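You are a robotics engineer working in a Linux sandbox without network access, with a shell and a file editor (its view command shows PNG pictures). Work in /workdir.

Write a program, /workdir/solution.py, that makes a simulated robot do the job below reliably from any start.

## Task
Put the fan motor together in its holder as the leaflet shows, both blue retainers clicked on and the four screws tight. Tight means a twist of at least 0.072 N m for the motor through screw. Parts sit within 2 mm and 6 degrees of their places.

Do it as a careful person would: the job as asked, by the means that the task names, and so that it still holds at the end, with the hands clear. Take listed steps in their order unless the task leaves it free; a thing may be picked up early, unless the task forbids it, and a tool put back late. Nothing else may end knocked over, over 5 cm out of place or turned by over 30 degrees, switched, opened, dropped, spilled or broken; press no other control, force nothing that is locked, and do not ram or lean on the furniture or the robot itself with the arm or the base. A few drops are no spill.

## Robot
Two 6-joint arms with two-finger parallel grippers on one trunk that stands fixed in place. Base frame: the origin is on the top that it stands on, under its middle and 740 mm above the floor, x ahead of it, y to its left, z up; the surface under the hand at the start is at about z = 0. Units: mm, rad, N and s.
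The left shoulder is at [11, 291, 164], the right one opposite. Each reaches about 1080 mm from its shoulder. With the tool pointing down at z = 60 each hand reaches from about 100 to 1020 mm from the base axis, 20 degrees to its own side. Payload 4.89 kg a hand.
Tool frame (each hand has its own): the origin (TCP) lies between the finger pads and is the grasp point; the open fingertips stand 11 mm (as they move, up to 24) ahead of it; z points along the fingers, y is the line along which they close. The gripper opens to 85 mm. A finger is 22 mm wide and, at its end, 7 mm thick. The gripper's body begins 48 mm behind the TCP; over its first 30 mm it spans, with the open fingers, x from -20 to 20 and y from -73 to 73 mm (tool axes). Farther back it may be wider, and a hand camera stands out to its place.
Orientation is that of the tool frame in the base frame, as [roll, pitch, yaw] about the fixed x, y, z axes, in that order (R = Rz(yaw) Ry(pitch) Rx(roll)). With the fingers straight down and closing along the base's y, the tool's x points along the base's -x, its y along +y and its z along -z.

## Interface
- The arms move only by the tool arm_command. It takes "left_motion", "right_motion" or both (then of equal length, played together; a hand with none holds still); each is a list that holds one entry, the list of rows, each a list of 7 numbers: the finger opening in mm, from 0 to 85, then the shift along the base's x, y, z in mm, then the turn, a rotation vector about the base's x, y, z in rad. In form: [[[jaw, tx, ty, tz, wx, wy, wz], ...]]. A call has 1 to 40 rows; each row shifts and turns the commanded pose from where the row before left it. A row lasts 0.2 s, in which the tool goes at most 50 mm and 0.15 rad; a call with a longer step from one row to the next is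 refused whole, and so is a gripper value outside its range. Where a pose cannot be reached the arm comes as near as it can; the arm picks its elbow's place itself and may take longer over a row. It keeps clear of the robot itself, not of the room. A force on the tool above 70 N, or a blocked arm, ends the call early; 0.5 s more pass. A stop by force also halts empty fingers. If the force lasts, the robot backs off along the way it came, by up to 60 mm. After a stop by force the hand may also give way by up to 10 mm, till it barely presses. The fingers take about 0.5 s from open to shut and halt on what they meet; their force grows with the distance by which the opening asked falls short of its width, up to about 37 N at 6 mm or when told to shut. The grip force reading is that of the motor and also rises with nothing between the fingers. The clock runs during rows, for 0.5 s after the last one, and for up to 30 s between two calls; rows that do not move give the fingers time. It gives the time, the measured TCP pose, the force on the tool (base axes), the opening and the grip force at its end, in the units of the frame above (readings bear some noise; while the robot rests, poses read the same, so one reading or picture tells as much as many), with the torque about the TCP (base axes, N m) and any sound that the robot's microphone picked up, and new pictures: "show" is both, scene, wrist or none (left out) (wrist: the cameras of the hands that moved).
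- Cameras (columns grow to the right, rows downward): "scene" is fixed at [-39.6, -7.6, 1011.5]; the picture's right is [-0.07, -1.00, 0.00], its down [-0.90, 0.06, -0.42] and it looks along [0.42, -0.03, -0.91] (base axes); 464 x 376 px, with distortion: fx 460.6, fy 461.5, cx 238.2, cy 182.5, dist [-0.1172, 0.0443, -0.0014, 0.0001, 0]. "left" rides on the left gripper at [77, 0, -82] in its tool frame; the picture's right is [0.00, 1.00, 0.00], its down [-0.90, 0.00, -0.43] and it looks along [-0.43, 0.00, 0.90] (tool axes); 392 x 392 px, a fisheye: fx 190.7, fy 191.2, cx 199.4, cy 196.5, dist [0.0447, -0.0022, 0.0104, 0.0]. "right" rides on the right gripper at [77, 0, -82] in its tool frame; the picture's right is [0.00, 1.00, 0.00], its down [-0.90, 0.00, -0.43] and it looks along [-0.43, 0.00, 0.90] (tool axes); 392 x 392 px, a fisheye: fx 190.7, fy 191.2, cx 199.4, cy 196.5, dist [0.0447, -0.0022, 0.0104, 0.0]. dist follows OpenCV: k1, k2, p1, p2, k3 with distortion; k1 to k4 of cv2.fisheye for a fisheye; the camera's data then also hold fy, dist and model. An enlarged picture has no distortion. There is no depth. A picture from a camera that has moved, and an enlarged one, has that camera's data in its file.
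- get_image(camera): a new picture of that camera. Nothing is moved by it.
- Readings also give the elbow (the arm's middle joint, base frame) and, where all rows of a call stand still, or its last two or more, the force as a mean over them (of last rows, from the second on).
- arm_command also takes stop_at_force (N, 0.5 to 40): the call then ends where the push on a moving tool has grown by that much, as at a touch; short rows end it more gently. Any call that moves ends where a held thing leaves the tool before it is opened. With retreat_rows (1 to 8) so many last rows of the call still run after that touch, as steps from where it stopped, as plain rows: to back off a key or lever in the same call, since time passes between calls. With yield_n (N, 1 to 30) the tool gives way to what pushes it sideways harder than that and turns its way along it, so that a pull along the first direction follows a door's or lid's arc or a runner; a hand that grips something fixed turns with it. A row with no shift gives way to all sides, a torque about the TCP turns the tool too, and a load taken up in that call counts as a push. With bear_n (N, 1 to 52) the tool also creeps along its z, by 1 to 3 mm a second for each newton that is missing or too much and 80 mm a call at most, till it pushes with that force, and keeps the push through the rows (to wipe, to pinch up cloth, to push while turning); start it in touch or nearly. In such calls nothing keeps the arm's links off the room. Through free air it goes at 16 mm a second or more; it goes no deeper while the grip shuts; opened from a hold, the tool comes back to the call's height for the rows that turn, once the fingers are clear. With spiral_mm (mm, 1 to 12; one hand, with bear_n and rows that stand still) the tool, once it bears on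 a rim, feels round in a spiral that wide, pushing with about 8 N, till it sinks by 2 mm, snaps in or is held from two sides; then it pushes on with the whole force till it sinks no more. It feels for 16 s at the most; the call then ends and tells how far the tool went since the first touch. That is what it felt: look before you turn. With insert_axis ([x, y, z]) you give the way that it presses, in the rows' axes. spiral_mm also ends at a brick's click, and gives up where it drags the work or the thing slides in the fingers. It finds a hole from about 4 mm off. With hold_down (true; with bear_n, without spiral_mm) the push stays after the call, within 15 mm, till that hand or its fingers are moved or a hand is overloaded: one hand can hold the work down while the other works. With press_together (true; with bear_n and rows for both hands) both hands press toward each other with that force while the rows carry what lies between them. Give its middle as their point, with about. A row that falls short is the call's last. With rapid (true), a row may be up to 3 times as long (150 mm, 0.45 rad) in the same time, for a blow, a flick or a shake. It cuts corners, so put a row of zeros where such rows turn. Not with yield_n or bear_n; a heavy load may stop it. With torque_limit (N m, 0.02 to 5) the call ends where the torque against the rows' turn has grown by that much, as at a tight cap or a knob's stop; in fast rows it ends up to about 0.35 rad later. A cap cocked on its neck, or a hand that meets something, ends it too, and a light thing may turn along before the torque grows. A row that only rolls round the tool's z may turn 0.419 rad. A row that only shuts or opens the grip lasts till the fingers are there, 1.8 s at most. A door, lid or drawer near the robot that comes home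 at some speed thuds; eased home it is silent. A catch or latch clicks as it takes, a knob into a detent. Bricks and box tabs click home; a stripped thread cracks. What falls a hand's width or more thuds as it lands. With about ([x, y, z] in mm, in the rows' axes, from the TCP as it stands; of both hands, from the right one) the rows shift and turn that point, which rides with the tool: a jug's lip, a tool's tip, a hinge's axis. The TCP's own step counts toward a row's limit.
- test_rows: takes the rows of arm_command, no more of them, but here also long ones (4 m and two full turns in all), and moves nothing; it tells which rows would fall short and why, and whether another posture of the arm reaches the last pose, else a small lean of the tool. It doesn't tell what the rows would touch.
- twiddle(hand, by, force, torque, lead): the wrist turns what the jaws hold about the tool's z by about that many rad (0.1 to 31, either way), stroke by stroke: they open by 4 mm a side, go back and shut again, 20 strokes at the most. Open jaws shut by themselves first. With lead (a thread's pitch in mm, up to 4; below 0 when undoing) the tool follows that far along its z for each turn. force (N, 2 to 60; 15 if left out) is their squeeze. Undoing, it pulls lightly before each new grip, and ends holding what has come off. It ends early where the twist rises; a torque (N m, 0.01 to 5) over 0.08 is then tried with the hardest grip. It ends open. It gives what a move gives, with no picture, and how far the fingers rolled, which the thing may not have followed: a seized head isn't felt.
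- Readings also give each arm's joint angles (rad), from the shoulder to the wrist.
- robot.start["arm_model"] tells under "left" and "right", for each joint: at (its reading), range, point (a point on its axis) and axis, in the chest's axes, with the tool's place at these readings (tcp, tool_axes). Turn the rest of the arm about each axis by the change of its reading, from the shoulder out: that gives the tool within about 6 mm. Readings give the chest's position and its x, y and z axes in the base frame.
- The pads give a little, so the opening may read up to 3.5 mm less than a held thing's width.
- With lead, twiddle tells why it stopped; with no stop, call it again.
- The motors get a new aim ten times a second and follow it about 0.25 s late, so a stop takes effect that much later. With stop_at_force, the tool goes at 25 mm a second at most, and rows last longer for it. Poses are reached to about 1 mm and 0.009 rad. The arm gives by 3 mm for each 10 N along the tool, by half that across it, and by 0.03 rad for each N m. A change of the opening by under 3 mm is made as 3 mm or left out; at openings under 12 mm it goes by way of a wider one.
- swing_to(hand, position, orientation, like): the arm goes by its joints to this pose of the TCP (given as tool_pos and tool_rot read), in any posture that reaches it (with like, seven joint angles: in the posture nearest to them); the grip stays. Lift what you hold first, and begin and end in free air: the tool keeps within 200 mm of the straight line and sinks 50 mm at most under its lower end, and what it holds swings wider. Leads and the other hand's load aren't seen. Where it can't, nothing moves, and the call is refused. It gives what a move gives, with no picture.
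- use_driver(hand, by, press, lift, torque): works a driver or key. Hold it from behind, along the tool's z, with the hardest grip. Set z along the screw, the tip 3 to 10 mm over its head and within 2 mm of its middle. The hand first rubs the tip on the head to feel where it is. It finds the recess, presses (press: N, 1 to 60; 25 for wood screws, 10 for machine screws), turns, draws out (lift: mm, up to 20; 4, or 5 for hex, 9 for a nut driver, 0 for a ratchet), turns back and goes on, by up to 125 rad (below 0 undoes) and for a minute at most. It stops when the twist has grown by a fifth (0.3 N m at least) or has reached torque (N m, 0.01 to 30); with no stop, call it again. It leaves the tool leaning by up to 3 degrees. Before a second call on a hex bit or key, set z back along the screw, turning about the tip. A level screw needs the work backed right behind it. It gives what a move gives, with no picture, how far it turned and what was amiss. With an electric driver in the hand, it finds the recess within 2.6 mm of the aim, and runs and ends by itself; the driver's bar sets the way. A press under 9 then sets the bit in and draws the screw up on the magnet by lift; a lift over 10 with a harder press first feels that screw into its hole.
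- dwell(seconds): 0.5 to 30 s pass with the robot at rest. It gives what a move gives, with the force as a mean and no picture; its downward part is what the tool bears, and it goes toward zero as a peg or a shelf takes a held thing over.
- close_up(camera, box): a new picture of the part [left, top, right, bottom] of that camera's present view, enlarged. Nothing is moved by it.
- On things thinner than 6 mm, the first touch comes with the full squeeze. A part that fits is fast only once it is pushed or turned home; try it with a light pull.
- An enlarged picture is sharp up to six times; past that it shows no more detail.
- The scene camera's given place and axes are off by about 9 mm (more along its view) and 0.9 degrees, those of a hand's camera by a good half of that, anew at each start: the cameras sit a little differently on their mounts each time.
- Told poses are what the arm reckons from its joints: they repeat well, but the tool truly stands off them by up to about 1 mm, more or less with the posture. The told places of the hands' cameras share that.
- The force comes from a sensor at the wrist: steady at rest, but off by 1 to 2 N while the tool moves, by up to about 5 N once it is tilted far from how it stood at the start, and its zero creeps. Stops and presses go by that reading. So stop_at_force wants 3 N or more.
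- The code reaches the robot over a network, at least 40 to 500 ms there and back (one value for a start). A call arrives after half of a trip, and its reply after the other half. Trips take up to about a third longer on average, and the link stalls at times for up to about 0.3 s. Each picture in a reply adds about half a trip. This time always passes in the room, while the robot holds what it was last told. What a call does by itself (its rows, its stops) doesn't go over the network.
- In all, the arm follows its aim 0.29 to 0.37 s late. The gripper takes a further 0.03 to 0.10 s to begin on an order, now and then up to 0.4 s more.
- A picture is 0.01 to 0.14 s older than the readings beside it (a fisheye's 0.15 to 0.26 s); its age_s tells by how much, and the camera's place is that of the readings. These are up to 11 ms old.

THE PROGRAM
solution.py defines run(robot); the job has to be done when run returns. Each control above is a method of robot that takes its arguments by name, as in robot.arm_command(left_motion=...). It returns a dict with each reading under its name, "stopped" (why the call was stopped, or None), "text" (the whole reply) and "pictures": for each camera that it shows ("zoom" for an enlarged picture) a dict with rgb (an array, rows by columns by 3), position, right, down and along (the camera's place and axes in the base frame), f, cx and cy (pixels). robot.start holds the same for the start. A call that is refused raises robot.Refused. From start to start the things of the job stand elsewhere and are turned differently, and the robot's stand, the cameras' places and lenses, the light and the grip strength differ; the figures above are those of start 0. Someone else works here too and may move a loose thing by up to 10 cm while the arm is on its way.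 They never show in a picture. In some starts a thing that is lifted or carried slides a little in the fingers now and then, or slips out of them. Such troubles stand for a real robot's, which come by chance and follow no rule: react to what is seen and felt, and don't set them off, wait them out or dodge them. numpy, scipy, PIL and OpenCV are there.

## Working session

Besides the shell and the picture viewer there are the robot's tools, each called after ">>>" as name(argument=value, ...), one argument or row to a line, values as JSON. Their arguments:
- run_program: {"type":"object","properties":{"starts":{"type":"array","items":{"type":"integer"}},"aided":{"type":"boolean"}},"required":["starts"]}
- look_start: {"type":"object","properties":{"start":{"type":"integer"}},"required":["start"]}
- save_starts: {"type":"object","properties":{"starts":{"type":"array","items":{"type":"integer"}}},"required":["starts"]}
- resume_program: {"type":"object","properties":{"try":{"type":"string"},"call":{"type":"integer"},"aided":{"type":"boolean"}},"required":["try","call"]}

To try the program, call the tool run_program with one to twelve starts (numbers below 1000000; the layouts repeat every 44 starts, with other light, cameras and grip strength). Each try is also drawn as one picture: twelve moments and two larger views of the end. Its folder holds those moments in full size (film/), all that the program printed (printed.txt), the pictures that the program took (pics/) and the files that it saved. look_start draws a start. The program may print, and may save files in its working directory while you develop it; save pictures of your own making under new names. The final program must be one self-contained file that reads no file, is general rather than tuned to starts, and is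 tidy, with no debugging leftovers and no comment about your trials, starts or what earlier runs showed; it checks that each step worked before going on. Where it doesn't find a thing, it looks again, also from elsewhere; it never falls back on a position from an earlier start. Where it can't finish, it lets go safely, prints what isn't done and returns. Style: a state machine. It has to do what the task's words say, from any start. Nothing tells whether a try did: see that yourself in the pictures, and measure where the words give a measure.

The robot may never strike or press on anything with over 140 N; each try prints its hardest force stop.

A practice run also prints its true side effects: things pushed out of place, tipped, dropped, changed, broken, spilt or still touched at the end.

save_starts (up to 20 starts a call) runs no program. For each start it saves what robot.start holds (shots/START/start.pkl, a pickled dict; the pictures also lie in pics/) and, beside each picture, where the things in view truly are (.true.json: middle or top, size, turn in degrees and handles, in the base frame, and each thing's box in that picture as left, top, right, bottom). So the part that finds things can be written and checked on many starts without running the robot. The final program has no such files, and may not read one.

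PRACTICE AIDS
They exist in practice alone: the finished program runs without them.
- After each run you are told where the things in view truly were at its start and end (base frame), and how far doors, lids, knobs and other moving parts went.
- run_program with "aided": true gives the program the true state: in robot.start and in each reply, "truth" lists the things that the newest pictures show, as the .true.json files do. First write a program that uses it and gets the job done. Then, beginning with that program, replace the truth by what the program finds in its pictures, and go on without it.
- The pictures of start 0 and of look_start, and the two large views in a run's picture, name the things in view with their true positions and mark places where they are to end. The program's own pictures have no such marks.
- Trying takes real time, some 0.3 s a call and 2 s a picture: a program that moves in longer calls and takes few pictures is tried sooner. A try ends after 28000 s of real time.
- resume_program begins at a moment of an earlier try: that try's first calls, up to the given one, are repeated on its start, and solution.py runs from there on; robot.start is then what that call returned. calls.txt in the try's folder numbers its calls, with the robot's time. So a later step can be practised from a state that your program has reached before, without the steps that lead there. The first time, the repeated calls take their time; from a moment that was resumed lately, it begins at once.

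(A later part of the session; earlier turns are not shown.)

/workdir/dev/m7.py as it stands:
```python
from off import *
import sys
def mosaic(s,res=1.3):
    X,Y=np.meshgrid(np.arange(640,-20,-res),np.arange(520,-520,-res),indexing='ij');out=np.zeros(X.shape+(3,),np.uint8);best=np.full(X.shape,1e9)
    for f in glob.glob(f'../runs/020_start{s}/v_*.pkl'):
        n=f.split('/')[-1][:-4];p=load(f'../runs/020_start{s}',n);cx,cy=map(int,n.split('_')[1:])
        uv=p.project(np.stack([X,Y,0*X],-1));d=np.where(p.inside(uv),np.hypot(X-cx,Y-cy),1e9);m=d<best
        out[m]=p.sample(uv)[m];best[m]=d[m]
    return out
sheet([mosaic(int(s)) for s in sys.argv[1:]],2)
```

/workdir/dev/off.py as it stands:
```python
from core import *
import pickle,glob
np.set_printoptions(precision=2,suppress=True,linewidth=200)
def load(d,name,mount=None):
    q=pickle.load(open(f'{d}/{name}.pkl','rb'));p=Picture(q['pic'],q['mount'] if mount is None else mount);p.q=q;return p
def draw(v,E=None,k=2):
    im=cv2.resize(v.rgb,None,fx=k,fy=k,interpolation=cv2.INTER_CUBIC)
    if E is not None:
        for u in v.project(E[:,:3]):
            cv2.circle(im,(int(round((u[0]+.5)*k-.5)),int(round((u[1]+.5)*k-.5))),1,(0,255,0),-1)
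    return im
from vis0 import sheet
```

View /workdir/start0/pics/000_scene.png

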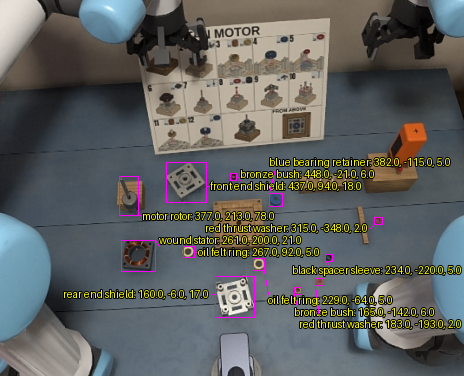

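```bash
cd /workdir && python3 -c "
import pickle
T=pickle.load(open('dev/truth20.pkl','rb'))
print(type(T), len(T))
t=T[0] if not isinstance(T,dict) else T[list(T)[0]]
for x in t: print(x)
s=pickle.load(open('shots/0/start.pkl','rb'))
print(s.keys()); print(s['arm_model'])
"; python3 --version; python3 -c "import cv2,numpy,scipy;print(cv2.__version__,numpy.__version__,scipy.__version__)"
```

```text
<class 'dict'> 20
{'name': 'rear end shield', 'centre': [160.0, -6.0, 17.0], 'size': [68.0, 68.0, 34.0], 'yaw': 100.0, 'tilt': 0, 'foot_top_z': [0.0, 34.0], 'box': [128, -36, 174, -10]}
{'name': 'wound stator', 'centre': [261.0, 200.0, 21.0], 'size': [62.0, 62.0, 42.0], 'yaw': 173.0, 'tilt': 0, 'foot_top_z': [0.0, 42.0], 'box': [235, -12, 287, 31]}
{'name': 'front end shield', 'centre': [437.0, 94.0, 18.0], 'size': [68.0, 68.0, 35.0], 'yaw': 31.0, 'tilt': 0, 'foot_top_z': [0.0, 35.0], 'box': [176, 68, 227, 115]}
{'name': 'motor rotor', 'centre': [377.0, 213.0, 78.0], 'size': [35.0, 35.0, 156.0], 'yaw': 143.0, 'tilt': 7, 'foot_top_z': [-3.0, 158.0], 'box': [258, 40, 306, 75]}
{'name': 'black spacer sleeve', 'centre': [234.0, -220.0, 5.0], 'size': [13.0, 14.0, 10.0], 'yaw': 45.0, 'tilt': 0, 'foot_top_z': [0.0, 10.0], 'box': [52, 14, 65, 27]}
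{'name': 'oil felt ring', 'centre': [229.0, -64.0, 5.0], 'size': [23.0, 23.0, 10.0], 'yaw': -110.0, 'tilt': 0, 'foot_top_z': [0.0, 10.0], 'box': [114, -7, 132, 9]}
{'name': 'bronze bush', 'centre': [165.0, -142.0, 6.0], 'size': [14.0, 14.0, 12.0], 'yaw': -128.0, 'tilt': 0, 'foot_top_z': [0.0, 12.0], 'box': [82, -23, 97, -10]}
{'name': 'red thrust washer', 'centre': [183.0, -193.0, 2.0], 'size': [15.0, 16.0, 4.0], 'yaw': -98.0, 'tilt': 0, 'foot_top_z': [0.0, 4.0], 'box': [64, -8, 76, 3]}
{'name': 'oil felt ring', 'centre': [267.0, 92.0, 5.0], 'size': [23.0, 23.0, 10.0], 'yaw': 158.0, 'tilt': 0, 'foot_top_z': [0.0, 10.0], 'box': [195, 4, 208, 17]}
{'name': 'bronze bush', 'centre': [448.0, -21.0, 6.0], 'size': [14.0, 14.0, 12.0], 'yaw': 33.0, 'tilt': 0, 'foot_top_z': [0.0, 12.0], 'box': [139, 95, 149, 103]}
{'name': 'red thrust washer', 'centre': [315.0, -348.0, 2.0], 'size': [15.0, 16.0, 4.0], 'yaw': -104.0, 'tilt': 0, 'foot_top_z': [0.0, 4.0], 'box': [16, 63, 25, 73]}
{'name': 'blue bearing retainer', 'centre': [156.0, -300.0, 5.0], 'size': [29.0, 29.0, 11.0], 'yaw': 89.0, 'tilt': 0, 'foot_top_z': [0.0, 11.0], 'box': [22, -5, 42, 13]}
{'name': 'blue bearing retainer', 'centre': [382.0, -115.0, 5.0], 'size': [29.0, 29.0, 11.0], 'yaw': -115.0, 'tilt': 0, 'foot_top_z': [0.0, 11.0], 'box': [91, 64, 109, 83]}
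{'name': 'motor through screw', 'centre': [410.0, -190.0, 30.0], 'size': [9.0, 9.0, 52.0], 'yaw': -90.0, 'tilt': 0, 'foot_top_z': [4.0, 56.0], 'box': [55, 87, 66, 95]}
{'name': 'motor through screw', 'centre': [410.0, -220.0, 30.0], 'size': [9.0, 9.0, 52.0], 'yaw': -90.0, 'tilt': 0, 'foot_top_z': [4.0, 56.0], 'box': [44, 89, 55, 99]}
{'name': 'motor through screw', 'centre': [410.0, -250.0, 30.0], 'size': [9.0, 9.0, 52.0], 'yaw': -90.0, 'tilt': 0, 'foot_top_z': [4.0, 56.0], 'box': [34, 92, 46, 101]}
dict_keys(['stopped', 'text', 'clock', 'left_tool_pos', 'left_tool_rot', 'left_ft_force', 'left_wrist_torque', 'left_gripper_width', 'left_grip_force', 'left_joint angles', 'left_elbow', 'right_tool_pos', 'right_tool_rot', 'right_ft_force', 'right_wrist_torque', 'right_gripper_width', 'right_grip_force', 'right_joint angles', 'right_elbow', 'chest position', 'chest axes', 'pictures', 'arm_model'])
{'left': {'at': [0.36146, 0.20665, 0.0, 1.43309, 1.63974, 1.5694, 0.36216], 'range': [[-2.96706, 2.96706], [-1.65806, 1.95477], [0.0, 0.0], [0.03491, 2.86234], [-1.15192, 4.76475], [-2.96706, 2.96706], [-3.05433, 3.05433]], 'point': [[60.0, 420.0, 0.0], [11.2, 290.9, 0.0], [11.2, 290.9, 0.0], [139.1, 382.6, 416.0], [504.9, 244.3, 389.0], [459.9, 125.5, 389.0], [553.4, 90.0, 289.0]], 'axis': [[0.0, 0.0, -1.0], [0.3536, 0.9354, 0.0], [0.0, 0.0, 0.0], [0.3536, 0.9354, 0.0], [-0.3536, -0.9354, 0.0], [0.9354, -0.3536, 0.0], [0.0005, 0.0013, 1.0]], 'slides': [False, False, False, False, False, False, False], 'tcp': [553.4, 89.8, 147.0], 'tool_axes': [[-1.0, -0.0006, 0.0005], [-0.0006, 1.0, -0.0013], [-0.0005, -0.0013, -1.0]]}, 'right': {'at': [-0.10996, -0.0672, 0.0, 1.6893, 1.62211, 1.57115, -0.10996], 'range': [[-2.96706, 2.96706], [-1.65806, 1.95477], [0.0, 0.0], [0.03491, 2.86234], [-1.15192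, 4.76475], [-2.96706, 2.96706], [-3.05433, 3.05433]], 'point': [[60.0, -420.0, 0.0], [75.1, -282.8, 0.0], [75.1, -282.8, 0.0], [32.4, -409.9, 424.1], [421.5, -452.9, 404.0], [435.4, -326.6, 404.0], [534.8, -337.6, 304.0]], 'axis': [[0.0, 0.0, 1.0], [0.1098, 0.994, 0.0], [0.0, 0.0, 0.0], [0.1098, 0.994, 0.0], [-0.1098, -0.994, 0.0], [-0.994, 0.1098, -0.0001], [0.0, -0.0003, -1.0]], 'slides': [False, False, False, False, False, False, False], 'tcp': [534.9, -337.7, 162.0], 'tool_axes': [[-1.0, 0.0001, 0.0], [0.0001, 1.0, -0.0003], [0.0, -0.0003, -1.0]]}}
Python 3.13.15
4.12.0 2.3.5 1.16.1
```

```bash
cd /workdir/dev && python3 m7.py 1 3 && cp ../t.png ../t2.png && ls ../runs/005_start0 ../runs/007_start0 ../runs/008_start0 ../runs/009_start0 ../runs/011_start0 ../runs/012_start0 ../runs/013_start0 ../runs/014_start0 ../runs/016_start0 ../runs/018_start0 ../runs/019_start0 | grep -v pkl | tr '\n' ' '
```

```text
../runs/005_start0: bush_r0.png bush_r1.png bush_r2.png calls.txt felt_r0.png felt_r1.png felt_r2.png film film.png front_l0.png front_l1.png front_l2.png holder_l0.png holder_l1.png holder_l2.png holder_l3.png holder_l4.png holder_l5.png holder_l6.png holder_r0.png holder_r1.png holder_r2.png holder_r3.png holder_r4.png holder_r5.png holder_r6.png log.txt pics printed.txt rear_l0.png rear_l1.png rear_l2.png ret_r0.png ret_r1.png ret_r2.png sleeve_r0.png sleeve_r1.png sleeve_r2.png solution.py stator_l0.png stator_l1.png stator_l2.png washer_r0.png washer_r1.png washer_r2.png  ../runs/007_start0: calls.txt drv0.png drv1.png drv2.png drv3.png drv4.png film film.png grip10.png grip40.png grip85.png gripside.png leaf0.png leaf1.png log.txt pics printed.txt rot0.png rot1.png rot2.png scr0.png scr1.png solution.py stick0.png stick1.png  ../runs/008_start0: bush_held.png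 bush_over.png bush_set.png calls.txt felt_held.png felt_over.png felt_set.png film film.png log.txt pics printed.txt rear_shield_held.png rear_shield_over.png rear_shield_set.png retainer_2_set.png retainer_held.png retainer_over.png retainer_set.png solution.py stator_held.png stator_over.png stator_set.png washer_held.png washer_over.png washer_set.png  ../runs/009_start0: calls.txt felt_held.png felt_over.png felt_set.png film film.png log.txt pics printed.txt solution.py w10_14.png w15_14.png w3_10.png w3_13.png w3_14.png  ../runs/011_start0: calls.txt film film.png log.txt pics printed.txt ret_held.png ret_p15.png ret_p2.png ret_table.png retainer_over.png retainer_set.png solution.py  ../runs/012_start0: calls.txt film film.png log.txt pics printed.txt ret_p2.png rotor_a.png rotor_b.png solution.py stator_held.png stator_over.png stator_set.png w_held.png w_table.png washer_over.png washer_set.png  ../runs/013_start0: calls.txt film film.png log.txt pics printed.txt r_all.png r_before.png r_core.png r_over.png r_over2.png r_shut.png r_tip.png r_top.png solution.py  ../runs/014_start0: calls.txt film film.png front_down.png front_mid.png front_on.png front_over.png front_set.png front_shield_held.png log.txt pics printed.txt r_in.png r_set.png sleeve_held.png sleeve_over.png sleeve_set.png solution.py top1.png top2.png top3.png w_held.png w_table.png washer_over.png washer_set.png  ../runs/016_start0: calls.txt d_before.png d_shut.png d_side.png d_side2.png d_side3.png d_side4.png d_stand.png d_tip.png d_up.png film film.png log.txt pics printed.txt s0_held.png s0_over.png s0_set.png s0_table.png s1_held.png s1_over.png s1_set.png s1_table.png s2_held.png s2_over.png s2_set.png s2_table.png solution.py  ../runs/018_start0: calls.txt film film.png log.txt pics printed.txt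 solution.py u0_after.png u0_before.png u1_after.png u1_before.png  ../runs/019_start0: calls.txt d_back.png d_set.png film film.png log.txt lying.png pics printed.txt solution.py t_turn.png 
```

View /workdir/t2.png

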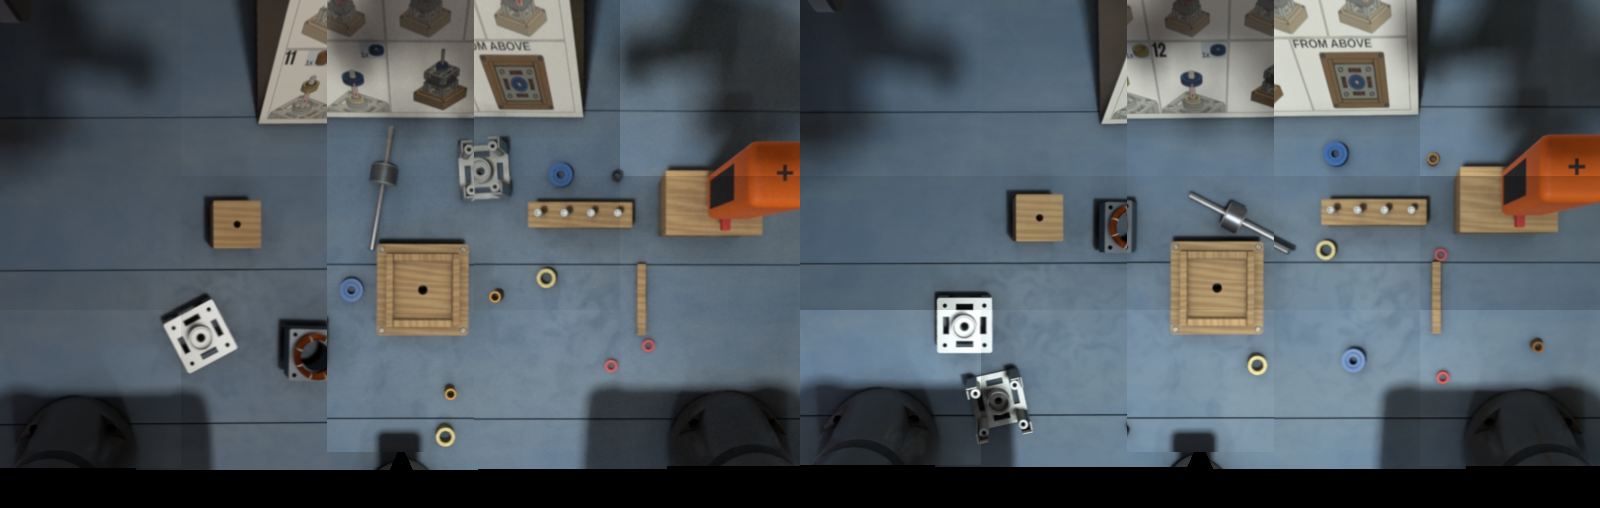

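```bash
cd /workdir && cat tile.py && R=runs/005_start0 && python3 tile.py t.png 4 1.2 $R/holder_l0.png $R/holder_r3.png $R/rear_l0.png $R/rear_l1.png $R/front_l0.png $R/front_l1.png $R/stator_l0.png $R/stator_l1.png runs/008_start0/rear_shield_held.png runs/012_start0/stator_held.png runs/014_start0/front_shield_held.png runs/013_start0/r_all.png
```

```text
import sys
from PIL import Image
def tile(files,out,cols=3,scale=1.0):
    ims=[Image.open(f).convert('RGB') for f in files]
    w=max(i.width for i in ims);h=max(i.height for i in ims)
    rows=(len(ims)+cols-1)//cols
    o=Image.new('RGB',(w*cols,h*rows))
    for k,i in enumerate(ims): o.paste(i,((k%cols)*w,(k//cols)*h))
    if scale!=1: o=o.resize((int(o.width*scale),int(o.height*scale)),Image.LANCZOS)
    o.save(out)
if __name__=='__main__':
    tile(sys.argv[4:],sys.argv[1],int(sys.argv[2]),float(sys.argv[3]))
```

View /workdir/t.png

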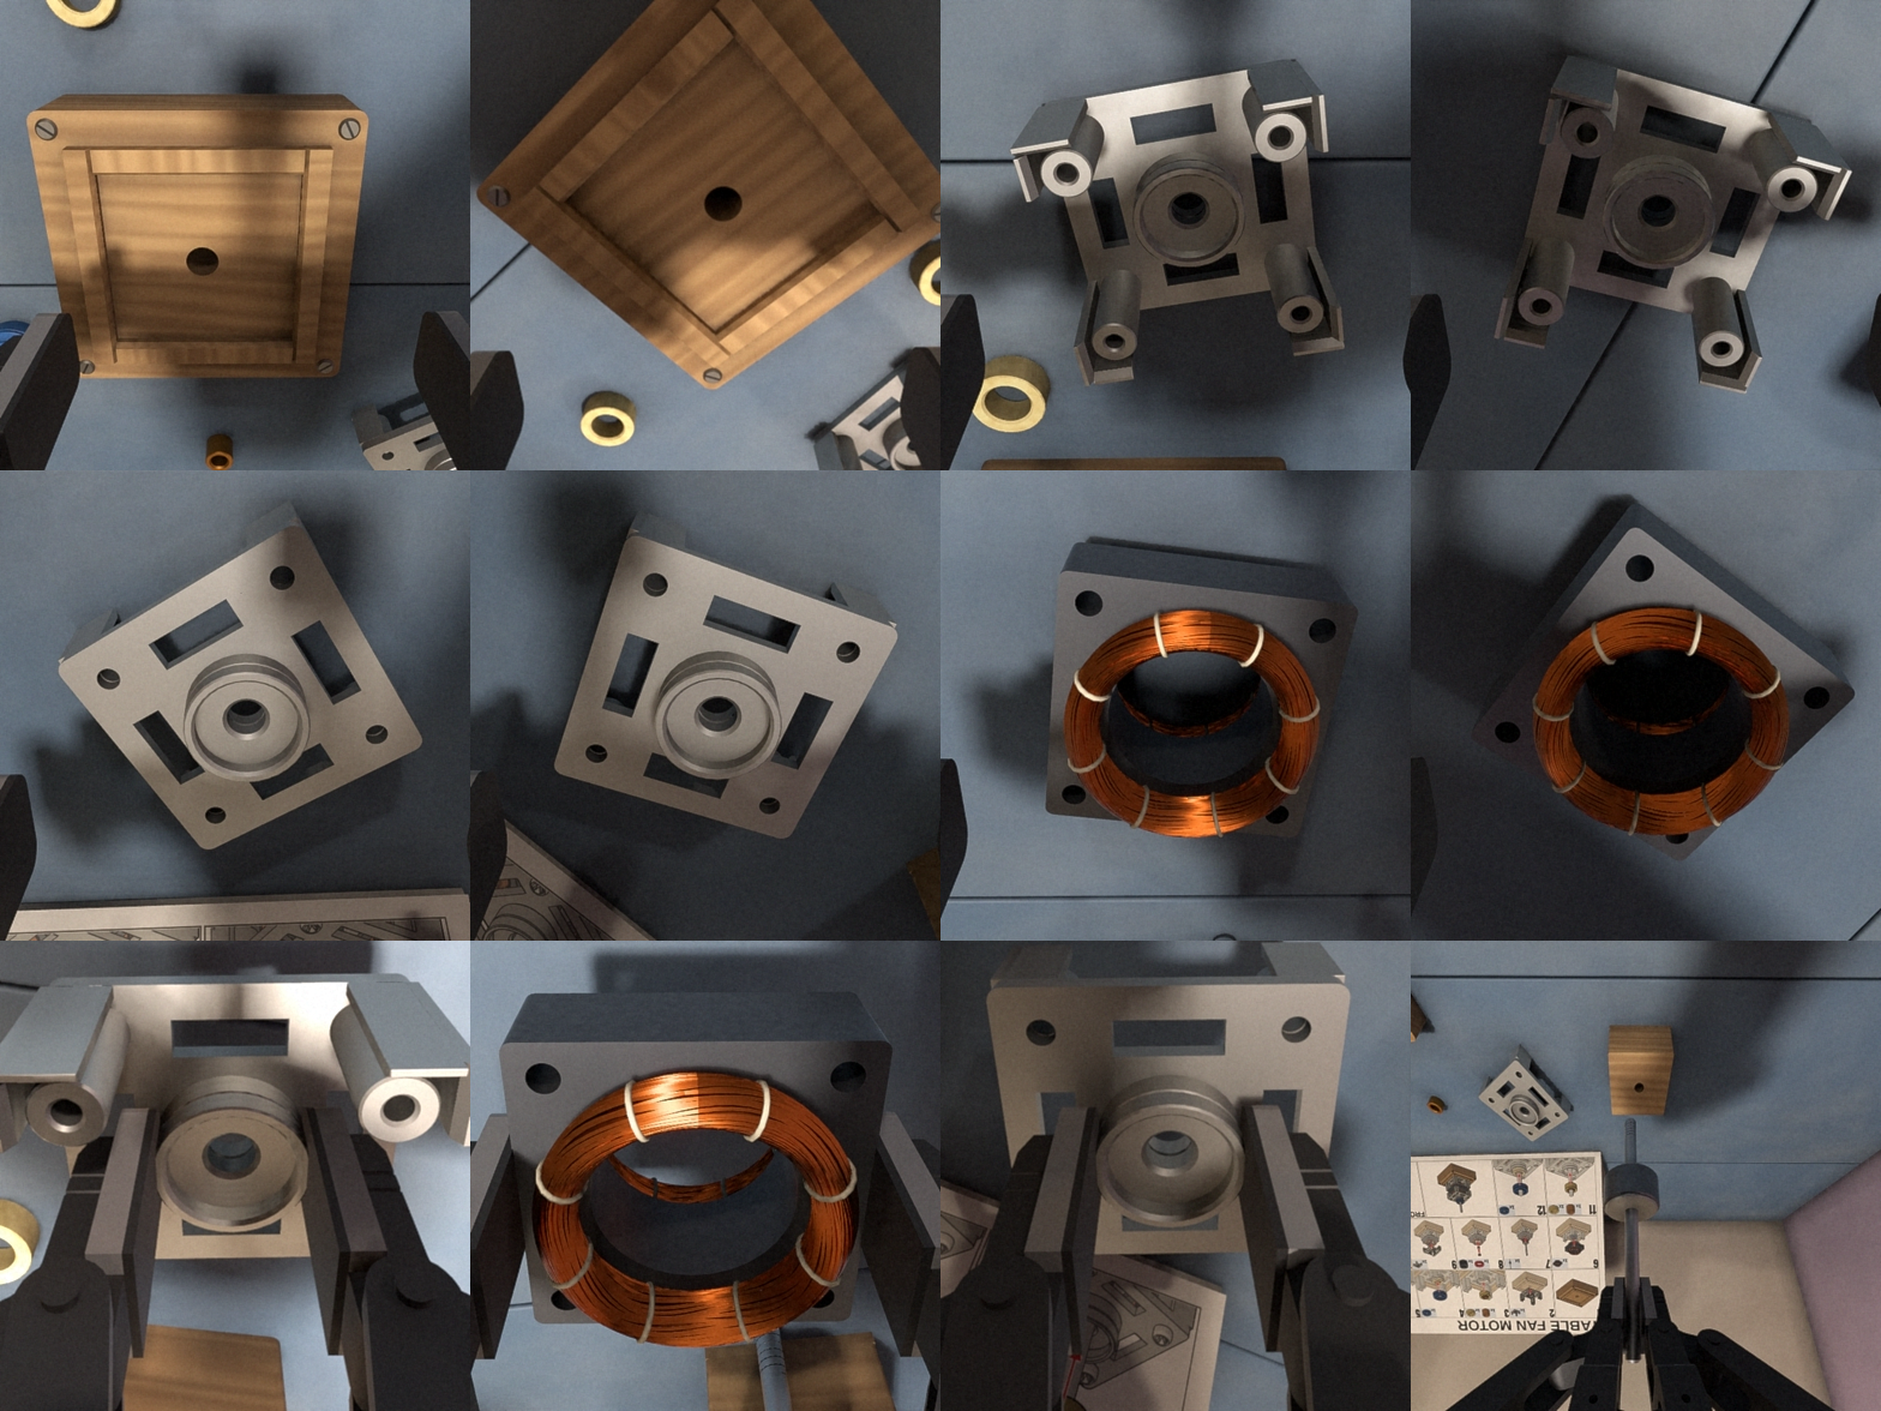

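```bash
cd /workdir/dev && cat m1.py e2.py && python3 -c "
import pickle,numpy as np,collections
np.set_printoptions(precision=3,suppress=True,linewidth=200)
T=pickle.load(open('truth20.pkl','rb'))
print(collections.Counter(x['name'] for t in T.values() for x in t))
for s,t in T.items():
    sc=np.array([x['centre'] for x in t if 'screw' in x['name'] and 'driver' not in x['name']])
    P=np.array([x['centre'] for x in t if 'screw' not in x['name'] and 'driver' not in x['name']])
    c=sc.mean(0)
    print(s,len(sc),c[:2],(P-c).min(0)[:2],(P-c).max(0)[:2],[ (x['centre'],x['tilt'],x['yaw']) for x in t if 'rotor' in x['name']])
for n in ('v_150_0','v_500_0'):
    q=pickle.load(open('../runs/020_start1/%s.pkl'%n,'rb'))['pic'];print(q['along'],q['f'],q['cx'],q['cy'])
for s in range(20):
    S=pickle.load(open('../shots/%d/start.pkl'%s,'rb'))
    from scipy.spatial.transform import Rotation as Ro
    o=[]
    for h in ('left','right'):
        p=S['pictures'][h];R=Ro.from_euler('xyz',S[h+'_tool_rot']).as_matrix()
        o+= [R.T@(np.array(p['position'])-S[h+'_tool_pos']),R.T@p['along'],round(p['f']),p['rgb'].shape[:2]]
    if s<8:print(s,*o)
"
```

```text
from vis0 import *
d='../runs/005_start0'
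def holder(a=55,s=49,rs=3.6,rh=5.85,dz=0.2):
    return np.vstack([four(np.vstack([line([a,-45,0],[a,45,0],30),circle([s,s],rs,dz,24)])),circle([0,0],rh,0,48)])
cals={}
for side,x0 in (('l',[-4.1,.5,0,-3.8,-8,1.5,320.4,-26.2]),('r',[-1.65,1.75,10,-3.3,-6,-7,320.3,-25.2])):
    V=[load(d,f'holder_{side}{k}') for k in range(7)]
    def model(x):
        for v in V: v.set(x[:6])
        return [place(holder(),[x[6],x[7],30],0)]*len(V)
    x,q=fit(V,model,x0,[12,8,6,4,2.5,2,2])
    print(side,x.round(3),q)
    cals[side]=x
pickle.dump(cals,open('cal0.pkl','wb'))
def views(n,side='l',k=3): return [load(d,f'{n}_{side}{i}',cals[side][:6]) for i in range(k)]
V=views('front')
def front(z,a,s,r,s0,s1,sl):
    return four(np.vstack([line([a,-28,z],[a,28,z],20),circle([s,s],r,z,24),line([s0,-8,z],[s0,8,z],8),line([s1,-8,z],[s1,8,z],8),line([s0+1,sl,z],[s1-1,sl,z],4),line([s0+1,-sl,z],[s1-1,-sl,z],4)]))
m=lambda x:[place(front(*x[3:]),[x[0],x[1],0],x[2])]*3
x,q=fit(V,m,[437,94,np.radians(31),26,34,24,2.7,19,26,10],[12,8,5,3,2,2]);print('front',x,q)
ims=[draw(V[0],m(x)[0])]
xf=x
V=views('stator')
def stator(z,a,s,r): return four(np.vstack([line([a,-26,z],[a,26,z],20),circle([s,s],r,z,24)]))
m=lambda x:[place(stator(*x[3:]),[x[0],x[1],0],x[2])]*3
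x,q=fit(V,m,[261,200,np.radians(173),31,31,24,3],[12,8,5,3,2,2]);print('stator',x,q)
ims+=[draw(V[0],m(x)[0])]
V=views('rear')
def rear(z,s,r,r2): return four(np.vstack([circle([s,s],r,z,24),circle([s,s],r2,z,24)]))
m=lambda x:[place(rear(*x[3:]),[x[0],x[1],0],x[2])]*3
x,q=fit(V,m,[160,-6,np.radians(100),29,24,2.4,5.5],[8,5,3,2,2]);print('rear',x,q)
ims+=[draw(V[0],m(x)[0])]
ims+=[grid(V[0].ortho(x[:2],34,39.2,0.1,x[2]),39.2,0.1,5)]
sheet(ims,2)
def run(robot):
    L=Arm(robot,'left');R=Arm(robot,'right')
    H=[310,-10,25]
    L.go([400,100,320]);L.go([310,-10,250]);L.st('a')
    for i in range(2):
        L.r=robot.dwell(seconds=0.5);L.st('dwell')
    for i in range(3):
        L.cmd([[85,0,0,0,0,0,0]]);L.st('zero')
    for i in range(4):
        L.cmd([[85,0.3,0,0,0,0,0]]);L.st('+0.3x')
    for i in range(4):
        L.cmd([[85,0,0.3,0,0,0,0]]);L.st('+0.3y')
    for i in range(2):
        L.cmd([[85,0,0,-10,0,0,0]]);L.st('-10z')
    for i in range(2):
        L.cmd([[85,0,0,10,0,0,0],[85,0,0,0,0,0,0]]);L.st('+10z')
    log(robot.test_rows(left_motion=[[[85,-250,400,-200,0,0,0]]]))
    log(robot.test_rows(left_motion=[[[85,-280,0,-200,0,0,0]]])['text'])
    log(robot.test_rows(left_motion=[[[85,50,0,0,0,0,0]]])['text'])
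    def orbit(A,P,name,views,half):
        A.go([A.p[0],A.p[1],200]);A.go([P[0],P[1],200])
        for k,(yaw,h) in enumerate(views):
            if abs(Rot.from_matrix(down(yaw)@A.R.T).magnitude())>2: A.go(A.p,down(0))
            A.go([P[0],P[1],h],down(yaw),hold=2);A.st(name);A.zoom(P,half,'%s_%s%d'%(name,A.side[0],k))
        A.go([P[0],P[1],200],down(0))
    V=[(0,100),(0,160),(1.2,100),(2.4,100),(-1.2,100),(-2.4,100),(-2.4,160)]
    orbit(L,H,'holder',V,75)
    V=[(0,70),(2.1,70),(-2.1,70)]
    orbit(L,[261,200,21],'stator',V,50)
    orbit(L,[437,94,18],'front',[(0,75),(0.9,75),(-0.9,75)],55)
    orbit(L,[160,-6,17],'rear',[(0,70),(2.1,70),(-2.1,70)],55)
    L.go([300,300,320])
    R.go([400,-220,330])
    V=[(0,100),(0,160),(1.2,100),(2.4,100),(-1.2,100),(-2.4,100),(-2.4,160)]
    orbit(R,H,'holder',V,75)
    V=[(0,35),(1.5,35),(-1.5,35)]
    orbit(R,[382,-115,5],'ret',[(0,60),(1.5,60),(-1.5,60)],20)
    orbit(R,[229,-64,5],'felt',[(0,60),(1.5,60),(-1.5,60)],20)
    orbit(R,[165,-142,6],'bush',V,20)
    orbit(R,[234,-220,5],'sleeve',V,20)
    orbit(R,[183,-193,2],'washer',V,20)
Counter({'motor through screw': 62, 'oil felt ring': 40, 'bronze bush': 40, 'red thrust washer': 39, 'blue bearing retainer': 39, 'rear end shield': 20, 'wound stator': 20, 'front end shield': 20, 'motor rotor': 20, 'black spacer sleeve': 20})
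0 3 [ 410. -220.] [-254. -128.] [ 38. 433.] [([377.0, 213.0, 78.0], 7, 143.0)]
1 3 [ 360. -220.] [-279.  -99.] [ 57. 483.] [([394.0, 26.0, 17.0], 90, -99.0)]
2 3 [ 410. -220.] [-246. -219.] [101. 504.] [([164.0, 67.0, 17.0], 90, 146.0)]
3 3 [ 360. -220.] [-275. -217.] [ 75. 531.] [([347.0, -60.0, 17.0], 90, -27.0)]
4 3 [ 410. -170.] [-273. -142.] [ 73. 515.] [([483.0, 46.0, 17.0], 90, -149.0)]
5 3 [ 410. -120.] [-270. -166.] [ 61. 452.] [([456.0, 174.0, 17.0], 90, 73.0)]
6 3 [ 360. -270.] [-212. -187.] [ 87. 430.] [([384.0, -10.0, 17.0], 90, 52.0)]
7 3 [ 410. -220.] [-239. -105.] [ 79. 519.] [([489.0, 299.0, 16.0], 98, -61.0)]
8 3 [ 410. -220.] [-282. -158.] [ 30. 527.] [([215.0, 215.0, 17.0], 90, 66.0)]
9 4 [ 410. -235.] [-293. -118.] [ 87. 519.] [([318.0, 284.0, 17.0], 90, 98.0)]
10 3 [ 410. -270.] [-316. -136.] [ 54. 456.] [([460.0, -81.0, 17.0], 90, -142.0)]
11 3 [ 410. -120.] [-240.   -7.] [ 47. 536.] [([417.0, 116.0, 17.0], 90, 168.0)]
12 3 [ 410. -220.] [-244.  -79.] [126. 512.] [([321.0, 76.0, 17.0], 90, -97.0)]
13 3 [ 310. -220.] [-203.  -31.] [112. 550.] [([374.0, -35.0, 17.0], 90, -58.0)]
14 3 [ 410. -120.] [-297. -173.] [ 81. 416.] [([482.0, 296.0, 17.0], 90, 104.0)]
15 3 [ 360. -220.] [-289. -141.] [ 90. 571.] [([450.0, 156.0, 17.0], 90, -154.0)]
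16 3 [ 410. -120.] [-269. -172.] [ 70. 513.] [([427.0, 61.0, 17.0], 90, 155.0)]
17 3 [ 410. -220.] [-245. -157.] [ 65. 559.] [([416.0, 153.0, 17.0], 90, 136.0)]
18 3 [ 360. -120.] [-254. -180.] [ 83. 541.] [([414.0, 221.0, 17.0], 90, 177.0)]
19 4 [ 410. -135.] [-240. -135.] [109. 537.] [([469.0, 56.0, 17.0], 90, -19.0)]
[ 0.43   0.    -0.903] 341.5 166.2 537.1
[ 0.43   0.001 -0.903] 585.2 167.6 232.1
0 [ 76.202  -1.108 -81.398] [-0.43  -0.     0.903] 191 (392, 392) [ 76.9     0.179 -81.7  ] [-0.431 -0.001  0.902] 191 (392, 392)
1 [ 77.962   0.353 -81.344] [-0.429  0.001  0.903] 191 (392, 392) [ 76.827  -0.027 -81.593] [-0.431  0.     0.903] 191 (392, 392)
2 [ 75.8     0.412 -81.3  ] [-0.432 -0.     0.902] 191 (392, 392) [ 76.763  -0.028 -81.847] [-0.432 -0.     0.902] 191 (392, 392)
3 [ 76.301  -0.727 -81.5  ] [-0.431 -0.     0.902] 191 (392, 392) [ 77.     -0.011 -81.9  ] [-0.43  -0.     0.903] 191 (392, 392)
4 [ 76.2     0.203 -81.5  ] [-0.43  -0.001  0.903] 191 (392, 392) [ 76.9    -0.089 -81.9  ] [-0.43  -0.     0.903] 191 (392, 392)
5 [ 76.398  -1.07  -81.499] [-0.43  -0.     0.903] 191 (392, 392) [ 76.964   0.226 -81.646] [-0.431 -0.002  0.902] 191 (392, 392)
6 [ 78.1     0.624 -81.301] [-0.431  0.     0.903] 191 (392, 392) [ 76.7    -0.006 -81.9  ] [-0.429 -0.     0.903] 191 (392, 392)
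7 [ 75.963  -1.103 -81.348] [-0.433  0.001  0.902] 191 (392, 392) [ 76.937  -0.147 -81.854] [-0.431  0.     0.902] 191 (392, 392)
```

```bash
cd /workdir && R=runs/007_start0 && python3 tile.py t.png 4 1.0 $R/scr0.png $R/scr1.png $R/stick1.png $R/drv0.png $R/drv1.png $R/drv2.png $R/drv3.png $R/leaf0.png $R/leaf1.png $R/rot1.png runs/016_start0/d_before.png runs/016_start0/d_up.png runs/016_start0/d_tip.png runs/016_start0/d_side.png runs/016_start0/d_stand.png runs/016_start0/s0_held.png
```

```text
(no output)
```

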